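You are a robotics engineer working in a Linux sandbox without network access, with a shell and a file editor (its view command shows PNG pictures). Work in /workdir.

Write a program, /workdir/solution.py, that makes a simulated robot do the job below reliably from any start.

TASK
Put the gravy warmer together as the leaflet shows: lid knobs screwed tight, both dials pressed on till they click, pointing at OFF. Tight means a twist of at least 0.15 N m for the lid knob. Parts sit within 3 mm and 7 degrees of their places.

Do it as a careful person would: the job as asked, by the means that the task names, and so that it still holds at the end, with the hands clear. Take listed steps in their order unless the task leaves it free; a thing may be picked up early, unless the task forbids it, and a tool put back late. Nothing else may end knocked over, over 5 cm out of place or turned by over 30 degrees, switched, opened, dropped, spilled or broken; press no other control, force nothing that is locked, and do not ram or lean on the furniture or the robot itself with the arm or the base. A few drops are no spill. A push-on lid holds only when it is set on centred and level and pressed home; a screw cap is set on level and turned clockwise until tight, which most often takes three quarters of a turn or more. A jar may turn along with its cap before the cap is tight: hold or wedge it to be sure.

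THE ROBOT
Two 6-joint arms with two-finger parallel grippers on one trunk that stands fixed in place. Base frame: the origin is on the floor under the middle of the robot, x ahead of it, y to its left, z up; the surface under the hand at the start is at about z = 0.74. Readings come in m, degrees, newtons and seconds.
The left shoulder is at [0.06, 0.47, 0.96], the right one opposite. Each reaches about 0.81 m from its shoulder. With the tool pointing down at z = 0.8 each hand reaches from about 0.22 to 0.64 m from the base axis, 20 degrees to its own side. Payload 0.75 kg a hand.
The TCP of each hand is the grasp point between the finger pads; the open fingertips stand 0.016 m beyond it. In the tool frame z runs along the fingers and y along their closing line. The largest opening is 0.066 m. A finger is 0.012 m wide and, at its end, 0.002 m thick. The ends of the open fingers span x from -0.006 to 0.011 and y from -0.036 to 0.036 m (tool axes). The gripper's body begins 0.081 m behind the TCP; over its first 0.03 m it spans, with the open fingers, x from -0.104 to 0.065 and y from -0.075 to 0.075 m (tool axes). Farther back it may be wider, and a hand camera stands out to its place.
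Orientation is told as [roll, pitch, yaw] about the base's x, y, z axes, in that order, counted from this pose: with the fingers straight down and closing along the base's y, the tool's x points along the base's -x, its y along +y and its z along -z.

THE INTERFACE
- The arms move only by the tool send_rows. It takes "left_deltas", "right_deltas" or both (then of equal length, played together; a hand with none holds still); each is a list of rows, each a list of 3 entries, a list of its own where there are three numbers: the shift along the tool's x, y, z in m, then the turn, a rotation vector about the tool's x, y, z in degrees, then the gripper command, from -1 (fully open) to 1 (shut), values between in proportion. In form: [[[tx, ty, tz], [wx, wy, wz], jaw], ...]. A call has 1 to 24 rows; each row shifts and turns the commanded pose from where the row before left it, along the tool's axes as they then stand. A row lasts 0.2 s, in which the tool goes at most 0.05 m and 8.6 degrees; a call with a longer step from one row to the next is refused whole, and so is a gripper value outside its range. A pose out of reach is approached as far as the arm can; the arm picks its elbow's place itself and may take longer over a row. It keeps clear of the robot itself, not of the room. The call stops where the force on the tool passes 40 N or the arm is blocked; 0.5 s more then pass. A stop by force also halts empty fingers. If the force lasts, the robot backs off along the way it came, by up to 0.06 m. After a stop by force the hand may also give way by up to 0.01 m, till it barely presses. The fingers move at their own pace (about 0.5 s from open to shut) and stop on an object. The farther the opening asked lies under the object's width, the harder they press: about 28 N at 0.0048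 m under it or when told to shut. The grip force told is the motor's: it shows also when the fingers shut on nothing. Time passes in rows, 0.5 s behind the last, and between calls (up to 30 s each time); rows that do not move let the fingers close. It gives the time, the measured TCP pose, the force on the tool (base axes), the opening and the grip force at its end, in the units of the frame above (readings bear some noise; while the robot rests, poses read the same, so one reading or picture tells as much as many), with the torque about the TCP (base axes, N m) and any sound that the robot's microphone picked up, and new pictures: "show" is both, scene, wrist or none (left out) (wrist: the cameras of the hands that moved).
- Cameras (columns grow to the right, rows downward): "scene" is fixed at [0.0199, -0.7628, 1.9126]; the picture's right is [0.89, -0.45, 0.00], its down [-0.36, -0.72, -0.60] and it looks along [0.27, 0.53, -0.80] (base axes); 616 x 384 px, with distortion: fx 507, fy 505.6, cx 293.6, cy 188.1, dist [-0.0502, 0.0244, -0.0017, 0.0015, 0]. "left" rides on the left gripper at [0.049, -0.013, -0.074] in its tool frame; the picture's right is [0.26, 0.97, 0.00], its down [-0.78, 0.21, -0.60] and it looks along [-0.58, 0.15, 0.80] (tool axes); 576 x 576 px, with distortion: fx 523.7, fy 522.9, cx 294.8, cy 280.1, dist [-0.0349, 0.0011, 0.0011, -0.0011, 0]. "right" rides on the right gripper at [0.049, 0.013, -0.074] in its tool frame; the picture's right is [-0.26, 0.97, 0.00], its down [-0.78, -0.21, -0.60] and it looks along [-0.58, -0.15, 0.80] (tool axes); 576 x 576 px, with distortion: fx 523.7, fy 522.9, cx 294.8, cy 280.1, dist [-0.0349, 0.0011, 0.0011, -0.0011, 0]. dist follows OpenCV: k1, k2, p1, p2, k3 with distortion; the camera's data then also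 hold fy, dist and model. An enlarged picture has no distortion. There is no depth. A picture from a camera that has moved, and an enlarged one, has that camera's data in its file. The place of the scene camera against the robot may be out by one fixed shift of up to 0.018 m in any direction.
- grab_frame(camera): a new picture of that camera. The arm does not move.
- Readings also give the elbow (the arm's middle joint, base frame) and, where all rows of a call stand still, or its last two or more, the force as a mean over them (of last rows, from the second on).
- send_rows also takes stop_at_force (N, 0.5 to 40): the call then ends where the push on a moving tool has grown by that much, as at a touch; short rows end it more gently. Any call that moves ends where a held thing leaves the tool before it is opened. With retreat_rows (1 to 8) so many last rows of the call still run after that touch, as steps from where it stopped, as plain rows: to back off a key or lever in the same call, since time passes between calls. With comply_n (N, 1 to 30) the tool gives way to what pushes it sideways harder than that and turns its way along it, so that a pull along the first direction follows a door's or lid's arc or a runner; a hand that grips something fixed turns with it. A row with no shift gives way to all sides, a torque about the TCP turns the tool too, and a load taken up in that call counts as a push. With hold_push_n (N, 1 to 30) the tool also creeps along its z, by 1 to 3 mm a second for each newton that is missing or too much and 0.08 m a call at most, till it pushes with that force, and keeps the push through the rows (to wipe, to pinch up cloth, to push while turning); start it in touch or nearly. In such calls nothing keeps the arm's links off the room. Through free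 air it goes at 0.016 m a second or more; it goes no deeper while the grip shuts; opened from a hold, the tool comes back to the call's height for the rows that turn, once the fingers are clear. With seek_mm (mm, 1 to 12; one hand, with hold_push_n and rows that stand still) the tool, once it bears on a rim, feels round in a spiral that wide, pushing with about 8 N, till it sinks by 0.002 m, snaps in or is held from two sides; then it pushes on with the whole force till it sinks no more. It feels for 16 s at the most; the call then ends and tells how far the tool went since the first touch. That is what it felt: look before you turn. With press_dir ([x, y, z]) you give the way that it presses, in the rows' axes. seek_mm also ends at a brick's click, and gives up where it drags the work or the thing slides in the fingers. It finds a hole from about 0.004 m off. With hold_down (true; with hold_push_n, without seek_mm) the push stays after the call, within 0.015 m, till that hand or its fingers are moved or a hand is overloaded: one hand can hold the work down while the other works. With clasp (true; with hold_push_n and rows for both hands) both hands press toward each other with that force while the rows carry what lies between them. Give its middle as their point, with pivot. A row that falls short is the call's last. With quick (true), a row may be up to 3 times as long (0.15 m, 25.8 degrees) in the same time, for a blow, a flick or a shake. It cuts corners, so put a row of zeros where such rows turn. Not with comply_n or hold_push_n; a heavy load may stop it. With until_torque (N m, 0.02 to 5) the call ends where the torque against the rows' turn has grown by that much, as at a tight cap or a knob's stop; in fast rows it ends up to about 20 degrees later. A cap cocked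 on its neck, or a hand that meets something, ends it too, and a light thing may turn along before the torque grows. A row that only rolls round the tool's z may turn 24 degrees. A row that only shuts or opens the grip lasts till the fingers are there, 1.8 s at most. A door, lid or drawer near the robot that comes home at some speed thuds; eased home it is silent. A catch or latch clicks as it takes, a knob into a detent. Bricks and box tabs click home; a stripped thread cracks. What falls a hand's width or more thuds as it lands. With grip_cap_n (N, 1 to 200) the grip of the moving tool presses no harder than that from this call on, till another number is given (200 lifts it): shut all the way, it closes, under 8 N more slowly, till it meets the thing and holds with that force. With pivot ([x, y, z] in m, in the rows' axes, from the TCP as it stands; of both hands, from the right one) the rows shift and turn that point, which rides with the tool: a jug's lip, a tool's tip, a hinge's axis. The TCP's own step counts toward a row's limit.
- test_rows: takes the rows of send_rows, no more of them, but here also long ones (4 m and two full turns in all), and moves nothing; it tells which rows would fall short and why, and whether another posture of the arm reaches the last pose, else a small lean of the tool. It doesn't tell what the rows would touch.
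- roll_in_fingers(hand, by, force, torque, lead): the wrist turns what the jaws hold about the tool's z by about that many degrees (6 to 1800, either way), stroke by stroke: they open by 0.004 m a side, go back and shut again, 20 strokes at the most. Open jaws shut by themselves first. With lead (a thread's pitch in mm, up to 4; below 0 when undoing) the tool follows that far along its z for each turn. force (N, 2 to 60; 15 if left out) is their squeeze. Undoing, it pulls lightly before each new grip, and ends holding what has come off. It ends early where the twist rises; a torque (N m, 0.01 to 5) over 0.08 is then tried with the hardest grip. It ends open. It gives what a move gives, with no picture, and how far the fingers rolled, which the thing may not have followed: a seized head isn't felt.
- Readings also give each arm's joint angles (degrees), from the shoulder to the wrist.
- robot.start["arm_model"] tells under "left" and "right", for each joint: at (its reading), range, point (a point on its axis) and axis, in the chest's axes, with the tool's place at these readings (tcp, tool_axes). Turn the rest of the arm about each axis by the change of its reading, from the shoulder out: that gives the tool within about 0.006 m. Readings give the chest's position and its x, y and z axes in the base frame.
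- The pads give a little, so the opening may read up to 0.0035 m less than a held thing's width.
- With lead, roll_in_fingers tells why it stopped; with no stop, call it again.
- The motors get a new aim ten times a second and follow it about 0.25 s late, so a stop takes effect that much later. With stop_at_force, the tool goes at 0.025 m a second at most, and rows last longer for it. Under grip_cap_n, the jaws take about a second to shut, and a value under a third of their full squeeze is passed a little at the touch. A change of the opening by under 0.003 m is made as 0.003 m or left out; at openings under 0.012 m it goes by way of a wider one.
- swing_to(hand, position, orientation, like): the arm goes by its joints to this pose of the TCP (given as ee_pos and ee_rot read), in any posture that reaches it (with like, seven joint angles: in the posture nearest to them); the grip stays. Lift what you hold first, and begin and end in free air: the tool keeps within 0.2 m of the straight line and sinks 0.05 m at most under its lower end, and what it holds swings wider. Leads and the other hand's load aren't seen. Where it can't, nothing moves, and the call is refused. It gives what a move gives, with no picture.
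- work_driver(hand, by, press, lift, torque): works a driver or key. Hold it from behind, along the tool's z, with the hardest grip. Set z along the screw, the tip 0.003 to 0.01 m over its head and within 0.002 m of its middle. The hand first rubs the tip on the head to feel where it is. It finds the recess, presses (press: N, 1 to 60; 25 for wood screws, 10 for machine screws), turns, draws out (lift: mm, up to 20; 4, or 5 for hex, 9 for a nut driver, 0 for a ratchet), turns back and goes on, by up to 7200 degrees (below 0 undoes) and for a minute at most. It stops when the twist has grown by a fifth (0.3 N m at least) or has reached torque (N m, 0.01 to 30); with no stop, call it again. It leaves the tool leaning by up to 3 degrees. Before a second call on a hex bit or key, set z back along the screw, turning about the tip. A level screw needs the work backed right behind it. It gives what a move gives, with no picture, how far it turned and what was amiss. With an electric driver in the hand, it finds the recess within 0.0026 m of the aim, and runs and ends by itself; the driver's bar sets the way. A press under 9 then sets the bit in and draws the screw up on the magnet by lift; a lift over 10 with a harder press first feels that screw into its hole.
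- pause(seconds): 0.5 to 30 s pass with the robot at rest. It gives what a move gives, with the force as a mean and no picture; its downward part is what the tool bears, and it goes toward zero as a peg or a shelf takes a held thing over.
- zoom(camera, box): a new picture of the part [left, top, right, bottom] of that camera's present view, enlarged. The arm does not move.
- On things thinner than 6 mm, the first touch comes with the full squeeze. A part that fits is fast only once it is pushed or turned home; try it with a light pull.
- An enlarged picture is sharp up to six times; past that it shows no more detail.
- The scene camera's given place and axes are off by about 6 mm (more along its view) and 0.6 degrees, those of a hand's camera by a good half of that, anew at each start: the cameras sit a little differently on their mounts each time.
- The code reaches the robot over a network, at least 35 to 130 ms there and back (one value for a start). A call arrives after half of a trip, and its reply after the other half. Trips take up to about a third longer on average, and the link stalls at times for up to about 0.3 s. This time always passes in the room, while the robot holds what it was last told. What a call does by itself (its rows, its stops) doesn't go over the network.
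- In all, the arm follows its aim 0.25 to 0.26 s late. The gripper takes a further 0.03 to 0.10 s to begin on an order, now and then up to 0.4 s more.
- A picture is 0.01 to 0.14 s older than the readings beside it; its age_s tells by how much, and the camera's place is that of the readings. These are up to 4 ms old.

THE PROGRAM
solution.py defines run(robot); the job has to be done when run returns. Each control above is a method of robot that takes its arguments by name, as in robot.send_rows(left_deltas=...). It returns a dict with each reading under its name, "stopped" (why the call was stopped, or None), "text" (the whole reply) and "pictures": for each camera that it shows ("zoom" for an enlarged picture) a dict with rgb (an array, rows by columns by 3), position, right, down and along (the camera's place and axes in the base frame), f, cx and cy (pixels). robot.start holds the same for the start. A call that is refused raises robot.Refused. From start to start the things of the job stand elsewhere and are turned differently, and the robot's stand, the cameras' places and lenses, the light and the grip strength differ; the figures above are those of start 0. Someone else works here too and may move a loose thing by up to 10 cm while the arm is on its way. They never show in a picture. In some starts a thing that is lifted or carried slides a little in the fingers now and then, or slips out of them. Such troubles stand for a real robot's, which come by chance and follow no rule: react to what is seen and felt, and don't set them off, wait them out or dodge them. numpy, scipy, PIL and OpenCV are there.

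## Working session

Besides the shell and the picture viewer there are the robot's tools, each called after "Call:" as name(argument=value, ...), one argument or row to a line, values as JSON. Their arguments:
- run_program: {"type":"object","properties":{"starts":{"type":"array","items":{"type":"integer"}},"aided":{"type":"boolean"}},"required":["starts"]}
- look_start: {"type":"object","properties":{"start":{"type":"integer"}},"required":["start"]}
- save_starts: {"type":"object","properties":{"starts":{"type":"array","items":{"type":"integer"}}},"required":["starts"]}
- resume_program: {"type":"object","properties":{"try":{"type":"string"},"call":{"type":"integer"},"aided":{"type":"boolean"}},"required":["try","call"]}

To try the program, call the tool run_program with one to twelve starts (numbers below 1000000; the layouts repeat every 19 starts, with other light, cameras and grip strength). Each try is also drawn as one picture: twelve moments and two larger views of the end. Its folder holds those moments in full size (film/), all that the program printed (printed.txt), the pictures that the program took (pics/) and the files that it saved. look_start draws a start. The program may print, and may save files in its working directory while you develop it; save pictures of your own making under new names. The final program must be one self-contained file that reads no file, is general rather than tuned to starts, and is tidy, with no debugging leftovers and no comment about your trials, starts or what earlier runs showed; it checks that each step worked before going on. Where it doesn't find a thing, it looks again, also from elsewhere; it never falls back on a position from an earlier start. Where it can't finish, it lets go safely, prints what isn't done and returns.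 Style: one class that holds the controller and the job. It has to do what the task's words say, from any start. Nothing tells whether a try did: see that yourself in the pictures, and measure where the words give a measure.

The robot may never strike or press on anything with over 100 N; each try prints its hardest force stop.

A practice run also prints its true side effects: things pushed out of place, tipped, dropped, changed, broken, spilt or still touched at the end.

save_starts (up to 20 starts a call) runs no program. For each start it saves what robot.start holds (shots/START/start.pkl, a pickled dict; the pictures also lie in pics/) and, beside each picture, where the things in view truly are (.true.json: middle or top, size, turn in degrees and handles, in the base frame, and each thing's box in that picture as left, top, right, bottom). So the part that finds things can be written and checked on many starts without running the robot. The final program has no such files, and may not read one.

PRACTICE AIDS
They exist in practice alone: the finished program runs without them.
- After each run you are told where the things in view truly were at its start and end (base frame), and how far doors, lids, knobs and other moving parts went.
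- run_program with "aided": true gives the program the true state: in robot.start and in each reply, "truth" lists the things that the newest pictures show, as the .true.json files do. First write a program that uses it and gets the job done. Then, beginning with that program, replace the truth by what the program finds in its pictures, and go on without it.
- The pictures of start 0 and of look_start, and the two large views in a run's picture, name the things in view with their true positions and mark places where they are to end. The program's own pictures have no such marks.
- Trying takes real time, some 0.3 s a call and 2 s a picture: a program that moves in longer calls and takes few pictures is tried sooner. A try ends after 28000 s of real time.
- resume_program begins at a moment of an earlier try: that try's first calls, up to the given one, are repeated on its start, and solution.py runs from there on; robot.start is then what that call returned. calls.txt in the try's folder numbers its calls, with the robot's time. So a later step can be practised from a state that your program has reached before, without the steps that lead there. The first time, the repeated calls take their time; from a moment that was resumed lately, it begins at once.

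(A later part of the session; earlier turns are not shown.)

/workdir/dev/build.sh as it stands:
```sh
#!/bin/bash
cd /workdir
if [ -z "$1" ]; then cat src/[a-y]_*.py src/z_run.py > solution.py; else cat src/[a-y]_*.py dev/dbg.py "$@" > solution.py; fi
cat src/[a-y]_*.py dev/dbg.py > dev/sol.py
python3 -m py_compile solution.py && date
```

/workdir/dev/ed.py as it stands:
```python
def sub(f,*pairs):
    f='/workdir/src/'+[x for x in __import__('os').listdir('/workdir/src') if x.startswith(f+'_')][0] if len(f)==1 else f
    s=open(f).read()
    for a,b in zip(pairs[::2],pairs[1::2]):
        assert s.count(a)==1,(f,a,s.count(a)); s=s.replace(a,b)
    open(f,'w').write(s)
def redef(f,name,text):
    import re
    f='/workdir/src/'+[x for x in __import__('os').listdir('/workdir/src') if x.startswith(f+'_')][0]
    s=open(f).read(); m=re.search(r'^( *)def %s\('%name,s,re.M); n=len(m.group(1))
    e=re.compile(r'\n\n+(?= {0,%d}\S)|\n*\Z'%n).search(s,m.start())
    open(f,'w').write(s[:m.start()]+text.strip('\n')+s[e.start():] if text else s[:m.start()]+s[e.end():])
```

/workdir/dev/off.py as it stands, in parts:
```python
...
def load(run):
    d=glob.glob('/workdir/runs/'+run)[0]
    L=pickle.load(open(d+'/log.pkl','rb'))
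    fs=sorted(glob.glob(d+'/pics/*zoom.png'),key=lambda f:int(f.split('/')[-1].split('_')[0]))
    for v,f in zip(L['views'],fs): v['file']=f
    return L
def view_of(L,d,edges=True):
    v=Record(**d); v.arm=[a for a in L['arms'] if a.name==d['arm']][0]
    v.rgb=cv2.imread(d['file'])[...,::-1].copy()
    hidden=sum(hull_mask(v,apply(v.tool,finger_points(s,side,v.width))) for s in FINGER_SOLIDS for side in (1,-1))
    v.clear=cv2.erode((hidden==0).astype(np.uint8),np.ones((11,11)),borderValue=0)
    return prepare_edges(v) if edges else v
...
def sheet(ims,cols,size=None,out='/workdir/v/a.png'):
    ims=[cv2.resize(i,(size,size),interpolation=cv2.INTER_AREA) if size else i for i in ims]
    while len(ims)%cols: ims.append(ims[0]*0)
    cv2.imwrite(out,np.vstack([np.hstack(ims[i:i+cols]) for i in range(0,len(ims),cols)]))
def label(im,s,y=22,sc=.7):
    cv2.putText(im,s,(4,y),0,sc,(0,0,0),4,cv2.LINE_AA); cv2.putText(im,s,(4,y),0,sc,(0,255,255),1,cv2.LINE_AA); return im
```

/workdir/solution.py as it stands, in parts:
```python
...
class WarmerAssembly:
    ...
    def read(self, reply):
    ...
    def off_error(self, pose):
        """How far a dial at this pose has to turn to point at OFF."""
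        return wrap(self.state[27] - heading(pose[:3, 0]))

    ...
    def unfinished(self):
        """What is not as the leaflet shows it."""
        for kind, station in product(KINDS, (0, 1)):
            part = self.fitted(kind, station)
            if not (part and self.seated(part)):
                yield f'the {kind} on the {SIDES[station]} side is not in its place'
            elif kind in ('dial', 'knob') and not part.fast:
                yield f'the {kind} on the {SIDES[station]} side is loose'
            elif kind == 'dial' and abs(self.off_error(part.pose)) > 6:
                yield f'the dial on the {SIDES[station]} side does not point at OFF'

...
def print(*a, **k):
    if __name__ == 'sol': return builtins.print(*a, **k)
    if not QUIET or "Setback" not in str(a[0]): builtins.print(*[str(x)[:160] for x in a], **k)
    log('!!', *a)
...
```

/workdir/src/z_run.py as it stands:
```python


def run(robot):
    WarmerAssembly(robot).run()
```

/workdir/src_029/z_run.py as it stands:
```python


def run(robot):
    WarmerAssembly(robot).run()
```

Call:
run_program(
  starts=[1,2,14,16,8],
  aided=true,
)

```text
start 1: the program ran to its end; ended at 513 s after 394 calls; force stops 0; side effects: none; picture: runs/036_start1/film.png
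truly, at the start (base frame, m): gravy warmer middle [0.467, 0.042, 0.786], turned -92.0 degrees; red crock middle [0.646, 0.386, 0.786], turned -10.0 degrees; crock lid middle [0.39, 0.286, 0.772], turned -89.0 degrees; knob collar middle [0.541, 0.404, 0.757], turned -89.0 degrees; cream crock middle [0.549, -0.257, 0.79], turned -93.0 degrees; crock lid middle [0.357, -0.298, 0.772], turned -159.0 degrees; knob collar middle [0.602, -0.384, 0.757], turned -111.0 degrees; lid knob middle [0.486, 0.412, 0.765], turned 71.0 degrees; heat dial middle [0.328, 0.417, 0.761], turned 134.0 degrees; lid knob middle [0.494, -0.409, 0.765], turned -83.0 degrees; heat dial middle [0.465, -0.467, 0.749], turned -40.0 degrees; left crock board middle [0.468, 0.325, 0.746], turned -89.0 degrees; right crock board middle [0.485, -0.331, 0.746], turned -83.0 degrees
truly, at the end (base frame, m): gravy warmer middle [0.467, 0.042, 0.786], turned -92.0 degrees; red crock middle [0.646, 0.386, 0.786], turned -10.0 degrees; crock lid middle [0.39, 0.286, 0.772], turned -89.0 degrees; cream crock middle [0.549, -0.257, 0.79], turned -93.0 degrees; crock lid middle [0.357, -0.298, 0.772], turned -159.0 degrees; knob collar middle [0.602, -0.384, 0.757], turned -111.0 degrees; lid knob middle [0.486, 0.412, 0.765], turned 71.0 degrees; heat dial middle [0.4, 0.12, 0.831], turned -92.0 degrees; lid knob middle [0.494, -0.409, 0.765], turned -83.0 degrees; heat dial middle [0.395, -0.03, 0.831], turned -90.0 degrees; blue napkin middle [0.496, -0.59, 0.759], its own corners [[0.532, -0.484, 0.741], [0.586, -0.597, 0.741], [0.408, -0.671, 0.742], [0.48, -0.6, 0.784]], 24% lying open; left crock board middle [0.468, 0.325, 0.746], turned -89.0 degrees; right crock board middle [0.485, -0.331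, 0.746], turned -83.0 degrees
Setback: the dial has not clicked home at OFF.

start 2: the program ran to its end; ended at 525 s after 380 calls; force stops 0; side effects: none; picture: runs/036_start2/film.png
truly, at the start (base frame, m): gravy warmer middle [0.524, 0.02, 0.786], turned -172.0 degrees; red crock middle [0.607, 0.287, 0.79], turned -95.0 degrees; crock lid middle [0.409, 0.315, 0.772], turned 159.0 degrees; knob collar middle [0.594, 0.417, 0.757], turned -23.0 degrees; cream crock middle [0.699, -0.342, 0.787], turned 98.0 degrees; crock lid middle [0.446, -0.301, 0.772], turned 174.0 degrees; knob collar middle [0.595, -0.248, 0.757], turned 30.0 degrees; lid knob middle [0.542, 0.409, 0.765], turned -95.0 degrees; heat dial middle [0.448, 0.458, 0.756], turned 135.0 degrees; lid knob middle [0.571, -0.387, 0.765], turned -15.0 degrees; heat dial middle [0.478, -0.444, 0.755], turned -78.0 degrees; left crock board middle [0.535, 0.331, 0.746], turned -95.0 degrees; right crock board middle [0.523, -0.32, 0.746], turned -87.0 degrees
truly, at the end (base frame, m): gravy warmer middle [0.524, 0.02, 0.786], turned -172.0 degrees; red crock middle [0.607, 0.287, 0.79], turned -95.0 degrees; crock lid middle [0.409, 0.315, 0.772], turned 159.0 degrees; knob collar middle [0.594, 0.417, 0.757], turned -23.0 degrees; cream crock middle [0.699, -0.342, 0.787], turned 98.0 degrees; crock lid middle [0.446, -0.301, 0.772], turned 174.0 degrees; knob collar middle [0.595, -0.248, 0.757], turned 30.0 degrees; heat dial middle [0.588, 0.1, 0.831], turned -172.0 degrees; lid knob middle [0.571, -0.387, 0.765], turned -15.0 degrees; heat dial middle [0.44, 0.079, 0.831], turned -172.0 degrees; blue napkin middle [0.546, -0.59, 0.759], its own corners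 [[0.582, -0.485, 0.741], [0.636, -0.597, 0.741], [0.457, -0.671, 0.742], [0.53, -0.6, 0.784]], 24% lying open; right crock board middle [0.523, -0.32, 0.746], turned -87.0 degrees; left crock board middle [0.535, 0.331, 0.746], turned -95.0 degrees
Setback: the dial has not clicked home at OFF.

start 14: the program ran to its end; ended at 496 s after 378 calls; force stops 0; side effects: none; picture: runs/036_start14/film.png
truly, at the start (base frame, m): gravy warmer middle [0.557, 0.067, 0.786], turned -110.0 degrees; red crock middle [0.609, 0.338, 0.79], turned -89.0 degrees; crock lid middle [0.448, 0.348, 0.772], turned -87.0 degrees; knob collar middle [0.606, 0.435, 0.757], turned 96.0 degrees; cream crock middle [0.611, -0.226, 0.79], turned -90.0 degrees; crock lid middle [0.405, -0.231, 0.772], turned 119.0 degrees; lid knob middle [0.52, 0.467, 0.765], turned -87.0 degrees; heat dial middle [0.375, 0.485, 0.761], turned 148.0 degrees; lid knob middle [0.496, -0.41, 0.753], turned 176.0 degrees; heat dial middle [0.417, -0.357, 0.761], turned 134.0 degrees; left crock board middle [0.524, 0.389, 0.746], turned -87.0 degrees; right crock board middle [0.536, -0.264, 0.746], turned -90.0 degrees
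truly, at the end (base frame, m): gravy warmer middle [0.557, 0.067, 0.786], turned -110.0 degrees; red crock middle [0.609, 0.338, 0.79], turned -89.0 degrees; crock lid middle [0.448, 0.348, 0.772], turned -87.0 degrees; cream crock middle [0.611, -0.226, 0.79], turned -90.0 degrees; crock lid middle [0.405, -0.231, 0.772], turned 119.0 degrees; knob collar middle [0.466, -0.351, 0.757], turned -13.0 degrees; lid knob middle [0.52, 0.467, 0.765], turned -87.0 degrees; heat dial middle [0.516, 0.161, 0.831], turned -109.0 degrees; lid knob middle [0.496, -0.41, 0.753], turned 176.0 degrees; heat dial middle [0.466, 0.02, 0.831], turned -109.0 degrees; left crock board middle [0.524, 0.389, 0.746], turned -87.0 degrees; blue napkin middle [0.546, -0.54, 0.759], its own corners [[0.582, -0.435, 0.741], [0.636, -0.547, 0.741], [0.457, -0.621, 0.742], [0.53, -0.55, 0.784]], 24% lying open; right crock board middle [0.536, -0.264, 0.746], turned -90.0 degrees
Setback: the dial has not clicked home at OFF.

start 16: the program ran to its end; ended at 514 s after 386 calls; force stops 0; side effects: none; picture: runs/036_start16/film.png
truly, at the start (base frame, m): gravy warmer middle [0.528, 0.052, 0.786], turned 0.0 degrees; red crock middle [0.611, 0.296, 0.79], turned -83.0 degrees; crock lid middle [0.46, 0.277, 0.772], turned -83.0 degrees; knob collar middle [0.581, 0.42, 0.757], turned -23.0 degrees; cream crock middle [0.59, -0.218, 0.79], turned -96.0 degrees; crock lid middle [0.395, -0.198, 0.772], turned -153.0 degrees; knob collar middle [0.616, -0.447, 0.745], turned 84.0 degrees; lid knob middle [0.522, 0.402, 0.765], turned -83.0 degrees; heat dial middle [0.403, 0.361, 0.761], turned -77.0 degrees; lid knob middle [0.528, -0.35, 0.765], turned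 152.0 degrees; heat dial middle [0.334, -0.352, 0.749], turned 175.0 degrees; right crock board middle [0.511, -0.248, 0.746], turned -96.0 degrees; left crock board middle [0.532, 0.324, 0.746], turned -83.0 degrees; blue napkin middle [0.546, -0.59, 0.759], its own corners [[0.582, -0.485, 0.741], [0.636, -0.597, 0.741], [0.457, -0.671, 0.742], [0.53, -0.6, 0.784]], 24% lying open
truly, at the end (base frame, m): gravy warmer middle [0.528, 0.052, 0.786], turned 0.0 degrees; red crock middle [0.611, 0.296, 0.79], turned -83.0 degrees; crock lid middle [0.46, 0.277, 0.772], turned -83.0 degrees; knob collar middle [0.581, 0.42, 0.757], turned -23.0 degrees; cream crock middle [0.59, -0.218, 0.79], turned -96.0 degrees; crock lid middle [0.395, -0.198, 0.772], turned -153.0 degrees; knob collar middle [0.616, -0.447, 0.745], turned 84.0 degrees; lid knob middle [0.522, 0.402, 0.765], turned -83.0 degrees; heat dial middle [0.453, -0.018, 0.831], turned 0.0 degrees; lid knob middle [0.528, -0.35, 0.765], turned 152.0 degrees; heat dial middle [0.603, -0.018, 0.831], turned 2.0 degrees; blue napkin middle [0.546, -0.59, 0.759], its own corners [[0.582, -0.485, 0.741], [0.636, -0.597, 0.741], [0.457, -0.671, 0.742], [0.53, -0.6, 0.784]], 24% lying open; left crock board middle [0.532, 0.324, 0.746], turned -83.0 degrees; right crock board middle [0.511, -0.248, 0.746], turned -96.0 degrees
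Setback: the dial has not clicked home at OFF.

start 8: the program ran to its end; ended at 491 s after 336 calls; force stops 0; side effects: none; picture: runs/036_start8/film.png
truly, at the start (base frame, m): gravy warmer middle [0.542, -0.052, 0.786], turned -89.0 degrees; red crock middle [0.546, 0.238, 0.79], turned -82.0 degrees; crock lid middle [0.335, 0.192, 0.772], turned -56.0 degrees; knob collar middle [0.531, 0.353, 0.757], turned -82.0 degrees; cream crock middle [0.555, -0.297, 0.79], turned -90.0 degrees; crock lid middle [0.402, -0.297, 0.772], turned -90.0 degrees; knob collar middle [0.416, -0.517, 0.745], turned 107.0 degrees; lid knob middle [0.456, 0.343, 0.765], turned -82.0 degrees; heat dial middle [0.282, 0.353, 0.755], turned -92.0 degrees; lid knob middle [0.522, -0.503, 0.753], turned -128.0 degrees; heat dial middle [0.467, -0.425, 0.761], turned -76.0 degrees; right crock board middle [0.48, -0.335, 0.746], turned -90.0 degrees; left crock board middle [0.467, 0.266, 0.746], turned -82.0 degrees; blue napkin middle [0.496, -0.64, 0.759], its own corners [[0.532, -0.535, 0.741], [0.586, -0.647, 0.741], [0.407, -0.721, 0.742], [0.48, -0.65, 0.784]], 24% lying open
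truly, at the end (base frame, m): gravy warmer middle [0.542, -0.052, 0.786], turned -89.0 degrees; red crock middle [0.546, 0.238, 0.79], turned -82.0 degrees; crock lid middle [0.335, 0.192, 0.772], turned -56.0 degrees; knob collar middle [0.531, 0.353, 0.757], turned -82.0 degrees; cream crock middle [0.555, -0.297, 0.79], turned -90.0 degrees; crock lid middle [0.402, -0.297, 0.772], turned -90.0 degrees; knob collar middle [0.416, -0.517, 0.745], turned 107.0 degrees; lid knob middle [0.456, 0.343, 0.765], turned -82.0 degrees; heat dial middle [0.471, 0.022, 0.831], turned -85.0 degrees; lid knob middle [0.522, -0.503, 0.753], turned -128.0 degrees; heat dial middle [0.474, -0.128, 0.831], turned -89.0 degrees; right crock board middle [0.48, -0.335, 0.746], turned -90.0 degrees; blue napkin middle [0.496, -0.64, 0.759], its own corners [[0.532, -0.535, 0.741], [0.586, -0.647, 0.741], [0.407, -0.721, 0.742], [0.48, -0.65, 0.784]], 24% lying open; left crock board middle [0.467, 0.266, 0.746], turned -82.0 degrees
```

```bash
cd /workdir && for s in 1 2 14 16 8; do echo; echo -n "$s:"; awk '/> press_home/{printf "\n   "} /SKEW/{printf "%s(%s) ",$3,$7} /FORCED/{printf "FORCED "} /snap/{printf "SNAP "} / push /&&$2=="push"{printf "p%s ",$3}' runs/036_start$s/log.txt; done; echo; python3 - <<'E'
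import sys; sys.path.insert(0,'dev')
from off import *
ims=[]
for s in (1,2,14,16,8):
    L=load('036_start%d'%s); V=[d for d in L['views'] if d['tag'].endswith('press_home') and not d['fits']]
    for d in (V[1],V[-1]):
        v=view_of(L,d,False); im=v.rgb[...,::-1].copy(); im[cv2.morphologyEx(v.clear,cv2.MORPH_GRADIENT,np.ones((2,2)))>0]=(255,0,255)
        ims.append(label(im[::-1,::-1].copy(),'%d #%d'%(s,d['n']),30,1.1))
sheet(ims,5,290)
E
```

```text
1:
   p1.5 0.5(0.0) FORCED p4 6.3(6.0) 
   p1.5 2.2(2.0) p4 2.0(2.0) p8 2.2(2.0) SNAP p14 2.2(2.0) 
   p1.5 0.3(0.0) p4 0.4(0.0) p8 0.3(0.0) SNAP p14 0.6(0.0) 
2:
   p1.5 1.2(1.0) FORCED p4 7.3(7.0) 
   p1.5 0.5(0.0) p4 0.4(0.0) p8 0.5(0.0) p14 0.5(0.0) SNAP p19 0.3(0.0) 
   p1.5 -0.9(0.0) p4 -0.6(0.0) p8 -0.3(0.0) SNAP p14 -0.0(0.0) 
14:
   p1.5 -0.6(0.0) FORCED p4 4.6(5.0) 
   p1.5 0.7(1.0) p4 0.5(1.0) p8 0.6(1.0) SNAP p14 0.6(1.0) 
   p1.5 0.2(1.0) p4 0.4(1.0) p8 0.6(1.0) p14 0.7(1.0) p19 0.8(1.0) SNAP p24 0.3(1.0) 
16:
   p1.5 0.1(0.0) FORCED p4 1.4(2.0) p8 0.8(2.0) p14 0.5(2.0) SNAP p19 0.1(2.0) 
   p1.5 -0.3(0.0) p4 -0.6(0.0) p8 -0.7(0.0) SNAP p14 -0.9(0.0) 
8:
   p1.5 -1.7(-1.0) FORCED p4 2.5(4.0) p8 2.5(4.0) SNAP p14 2.5(4.0) 
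   p1.5 -0.3(0.0) p4 0.1(0.0) p8 0.0(0.0) SNAP p14 0.0(0.0) 
```

View /workdir/v/a.png

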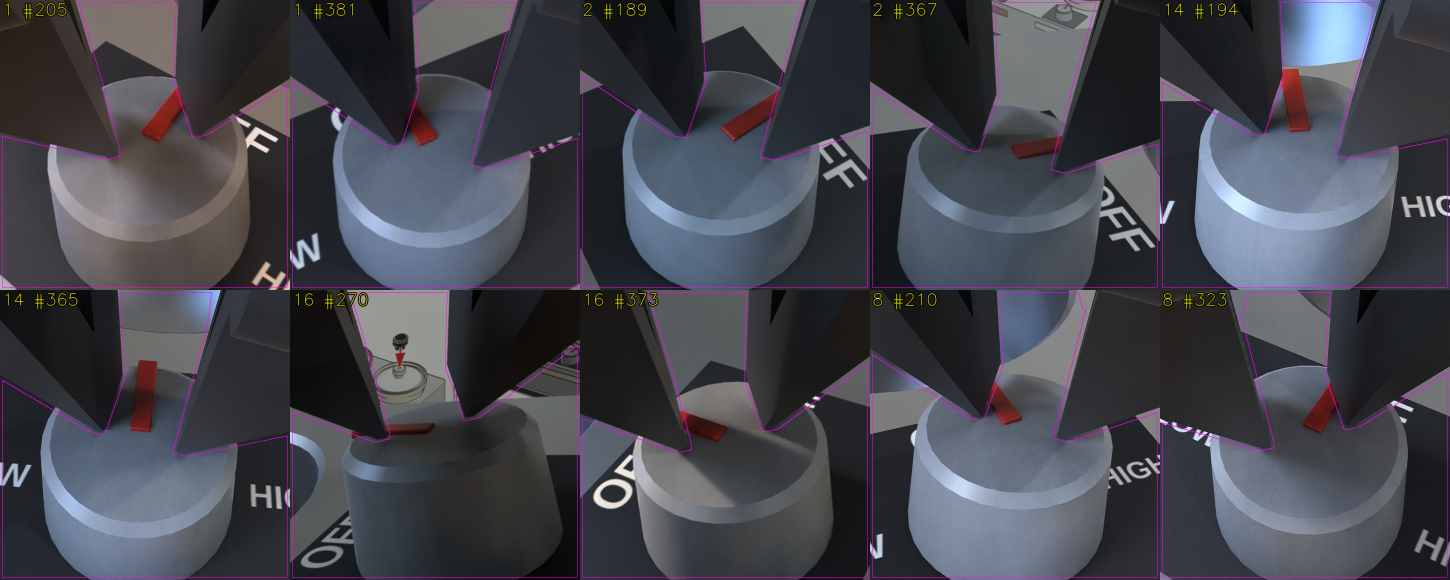

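```bash
cd /workdir && dev/lg 16 140 265 140 | grep "m dial\|stance\|Setback\|push 0 \|inspect" | sed -E 's/d \[[^]]*\]//; s/dr \[0 0\].*//'
```

```text
142   > inspect right dial1 t=201
146    m dial 0.89/179   tilt 0.1 w [74.7 -71.2 2.3] off -132.8 True T [-6.7 -0.6 -0.2] 0 133.0
146    stance right lean 50 10.0 70.0
152    m dial 0.88/165   tilt 0.2 w [75.1 -72.1 2.7] off -132.8 True T [-7. 0.3 -0.5] 0 133.0
154    m dial 0.85/165   tilt 0.1 w [74.9 -71.9 2.5] off -133.0 True T [-6.8 0.2 -0.4] 0 133.0
157    m dial 0.73/166   tilt 0.1 w [75.2 -71.3 3.] off -132.3 True T [-7.1 -0.4 -0.9] 0 133.0
162    orbit 70..10 push 0 twist 0.30 [0.5 0. -1.9] 
165    m dial 0.80/166   tilt 0.1 w [74.7 -71.6 1.9] off -73.5 True T [-6.6 -0.2 0.2] 0 73.0
167    m dial 0.76/165   tilt 0.1 w [74.9 -71.5 3.1] off -73.5 False T [-6.8 -0.2 -1.] 0 73.0
171    orbit 70..10 push 0 twist 0.24 [0.3 -0.8 0.8] 
174    m dial 0.82/165   tilt 0.1 w [74.3 -72. 2.] off -13.5 False T [-6.2 -0.7 0.2] 0 12.0
176    m dial 0.80/166   tilt 0.1 w [74.4 -72.2 2.7] off -13.5 False T [-6.3 -0.6 -0.6] 0 12.0
181    orbit 46..33 push 0 twist 0.08 [0.1 -0.5 -4.9] 
184    m dial 0.84/165   tilt 0.1 w [74.4 -72.3 2.6] off 0.0 False T [-6.3 -0.4 -0.5] 0 -9.0
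189   > inspect right dial1 t=267
193    m dial 0.88/179   tilt 0.1 w [74.3 -71.4 2.3] off 9.3 True T [-6.1 -1.3 -0.2] 0 -9.0
!! Setback: the dial has not clicked home at OFF.
198   > inspect right dial1 t=276
202    m dial 0.93/181   tilt 0.2 w [75. -71.6 2.7] off 9.7 True T [-6.1 -1.2 -0.6] 0 -9.0
202    stance right lean 50 10.0 70.0
208    m dial 0.88/160   tilt 0.1 w [75.4 -72.1 2.5] off 9.2 True T [-6.5 -0.7 -0.4] 0 -9.0
210    m dial 0.81/167   tilt 0.1 w [75.1 -72.3 2.3] off 5.7 True T [-6.2 -0.4 -0.2] 0 -9.0
214    orbit 40..37 push 0 twist 0.05 [-0.7 0. -1.1] 
215    m dial 0.82/165   tilt 0.1 w [75.3 -72.3 2.6] off 6.4 True T [-6.5 -0.5 -0.4] 0 -9.0
218    orbit 37..42 push 0 twist -0.06 [0.3 0.5 -0.8] 
221    m dial 0.82/165   tilt 0.1 w [75.1 -72.2 2.4] off 2.0 True T [-6.2 -0.5 -0.3] 0 -4.0
222    orbit 42..39 push 0 twist -0.03 [1.2 1.1 0.7] 
223    m dial 0.81/167   tilt 0.2 w [75.2 -72.1 2.4] off 2.2 True T [-6.4 -0.7 -0.3] 0 -4.0
228    orbit 39..40 push 0 twist -0.00 [0.6 0.8 1.1] 
231    m dial 0.82/167   tilt 0.1 w [75. -72.4 2.3] off 2.3 True T [-6.2 -0.4 -0.2] 0 -4.0
232    orbit 40..38 push 0 twist -0.03 [0. 0.7 0.7] 
233    m dial 0.82/167   tilt 0.1 w [74.9 -72. 2.2] off 2.0 True T [-6. -0.8 -0.1] 0 -4.0
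236    orbit 38..41 push 0 twist -0.03 [0.7 0.7 1.9] 
239    m dial 0.82/167   tilt 0.1 w [75. -72.2 2.4] off 2.5 True T [-6.1 -0.6 -0.3] 0 -3.0
240    orbit 41..38 push 0 twist -0.01 [0.1 -0.1 -1.4] 
241    m dial 0.83/166   tilt 0.2 w [74.8 -72. 1.8] off 1.7 True T [-5.9 -0.8 0.3] 0 -3.0
244    orbit 38..41 push 0 twist 0.00 [0.7 0.1 0.2] 
247    m dial 0.80/167   tilt 0.0 w [75.3 -71.8 2.4] off -0.7 False T [-6.4 -0.9 -0.3] 0 0.0
252   > inspect right dial1 t=334
256    m dial 0.87/181   tilt 0.1 w [74.5 -71.1 2.] off 0.0 True T [-6.1 -1.7 0.1] 0 0.0
260    m dial 0.83/141   tilt 0.2 w [74.8 -71.3 2.] off -0.0 True T [-6.4 -1.5 0.1] 0 0.0
```

```bash
cd /workdir && python3 - <<'E'
import sys; sys.path.insert(0,'dev')
from ed import *
sub('g',"abs(self.off_error(part.pose)) > 6:","abs(self.off_error(part.pose)) > 6.5:")
E
dev/build.sh && cp solution.py final_a.py && awk 'length>120' solution.py; grep -n "open(\|pickle\|truth\|log(\|print(" solution.py; python3 - <<'E'
import ast,re
s=open('/workdir/solution.py').read(); t=ast.parse(s)
names=[n.name for n in ast.walk(t) if isinstance(n,ast.FunctionDef)]+[x.id for n in t.body if isinstance(n,ast.Assign) for x in ast.walk(n.targets[0]) if isinstance(x,ast.Name)]
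print('unused',[n for n in names if len(re.findall(r'\b'+n+r'\b',s))<2], 'classes',[n.name for n in t.body if isinstance(n,ast.ClassDef)], len(s.split('\n')))
import random; random.seed(11)
print([19*random.randrange(100,50000)+l for l in (0,2,4,6,7,8,9,14,16,17,18,3)])
E
```

```text
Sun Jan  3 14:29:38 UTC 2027
348:    pick = np.where(peak, abs(offsets) - 0.3 * np.log(here + 1e-9), np.inf).argmin(1)
570:    return np.moveaxis(np.log(rgb.astype(np.float32) + 6), -1, 0)
600:    image = np.dstack([np.log(view.rgb.mean(2) + 10), view.clear]).astype(np.float32)
1713:                print(f'Setback: {setback}.')
1763:        print('\n'.join(f'Not done: {what}.' for what in self.unfinished()) or 'The gravy warmer is put together.')
unused ['aligned', '__init__'] classes ['WarmerAssembly'] 1768
[565193, 698917, 581708, 564515, 634246, 733294, 238364, 231833, 639328, 594318, 786219, 766387]
```

```bash
cd /workdir && ls && cat dev/ed.py && cat dev/build.sh && grep -n "aligned" -r src dev/*.py | head -20 && wc -l solution.py
```

```text
__pycache__
dev
final_a.py
pics
runs
shots
solution.py
src
src_029
src_old
start0
v
def sub(f,*pairs):
    f='/workdir/src/'+[x for x in __import__('os').listdir('/workdir/src') if x.startswith(f+'_')][0] if len(f)==1 else f
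    s=open(f).read()
    for a,b in zip(pairs[::2],pairs[1::2]):
        assert s.count(a)==1,(f,a,s.count(a)); s=s.replace(a,b)
    open(f,'w').write(s)
def redef(f,name,text):
    import re
    f='/workdir/src/'+[x for x in __import__('os').listdir('/workdir/src') if x.startswith(f+'_')][0]
    s=open(f).read(); m=re.search(r'^( *)def %s\('%name,s,re.M); n=len(m.group(1))
    e=re.compile(r'\n\n+(?= {0,%d}\S)|\n*\Z'%n).search(s,m.start())
    open(f,'w').write(s[:m.start()]+text.strip('\n')+s[e.start():] if text else s[:m.start()]+s[e.end():])
#!/bin/bash
cd /workdir
if [ -z "$1" ]; then cat src/[a-y]_*.py src/z_run.py > solution.py; else cat src/[a-y]_*.py dev/dbg.py "$@" > solution.py; fi
cat src/[a-y]_*.py dev/dbg.py > dev/sol.py
python3 -m py_compile solution.py && date
src/a_geometry.py:90:def aligned(pose, axis):
dev/sol.py:90:def aligned(pose, axis):
dev/ycal.py:58:    return aligned(f.pose, UP)
dev/ycal.py:89:    T = aligned(j.tool(L) @ L.held, UP)
1767 solution.py
```

```bash
cd /workdir && python3 -c "
import sys; sys.path.insert(0,'dev')
from ed import *
redef('a','aligned','')
" && dev/build.sh && sed -n 75,105p solution.py && python3 - <<'E'
import ast,re
s=open('/workdir/solution.py').read()
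t=ast.parse(s)
names=[n.name for n in ast.walk(t) if isinstance(n,(ast.FunctionDef,ast.ClassDef))]
for n in names:
    if len(re.findall(r'\b%s\b'%n,s))<2: print('unused',n)
for n in t.body:
    if isinstance(n,ast.Assign):
        for x in ast.walk(n):
            if isinstance(x,ast.Name) and isinstance(x.ctx,ast.Store) and len(re.findall(r'\b%s\b'%x.id,s))<2: print('unused const',x.id)
print([n.name for n in ast.walk(t) if isinstance(n,ast.ClassDef)])
print(max(len(l) for l in s.splitlines()))
print(re.findall(r'open\(|truth|imwrite|\.save\(',s))
E
```

```text
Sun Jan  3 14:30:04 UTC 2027


def apply_each(poses, points):
    return points @ poses[:, :3, :3].transpose(0, 2, 1) + poses[:, None, :3, 3]


def tilt(pose):
    return angle_between(pose[:3, 2], UP)


def blend(a, b, share):
    """The pose part way along the straight line from a to b."""
    return a @ twist(untwist(inverse(a) @ b) * share)


def eased(rows):
    """Shares of a way that start and end gently, with steps no longer than one part in so many rows."""
    shares = np.linspace(0, 1, max(2, int(np.ceil(rows * 1.5))) + 1)[1:]
    return shares ** 2 * (3 - 2 * shares)


def jacobian(function, at, step=1e-2):
    base = function(at)
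    return np.array([(function(at + d) - base) / step for d in np.eye(len(at)) * step]).T


# ---------------------------------------------------------------- arm and hand

UPPER_ARM, FOREARM, HAND = (59.6, 0.0, 300.0), 300.0, 199.7
JOINT_LOW = np.array([-120.0, -60.0, 30.0, -150.0, 14.0, -168.0])
JOINT_HIGH = np.array([120.0, 67.0, 150.0, 150.0, 120.0, 168.0])
unused __init__
['WarmerAssembly']
120
[]
```

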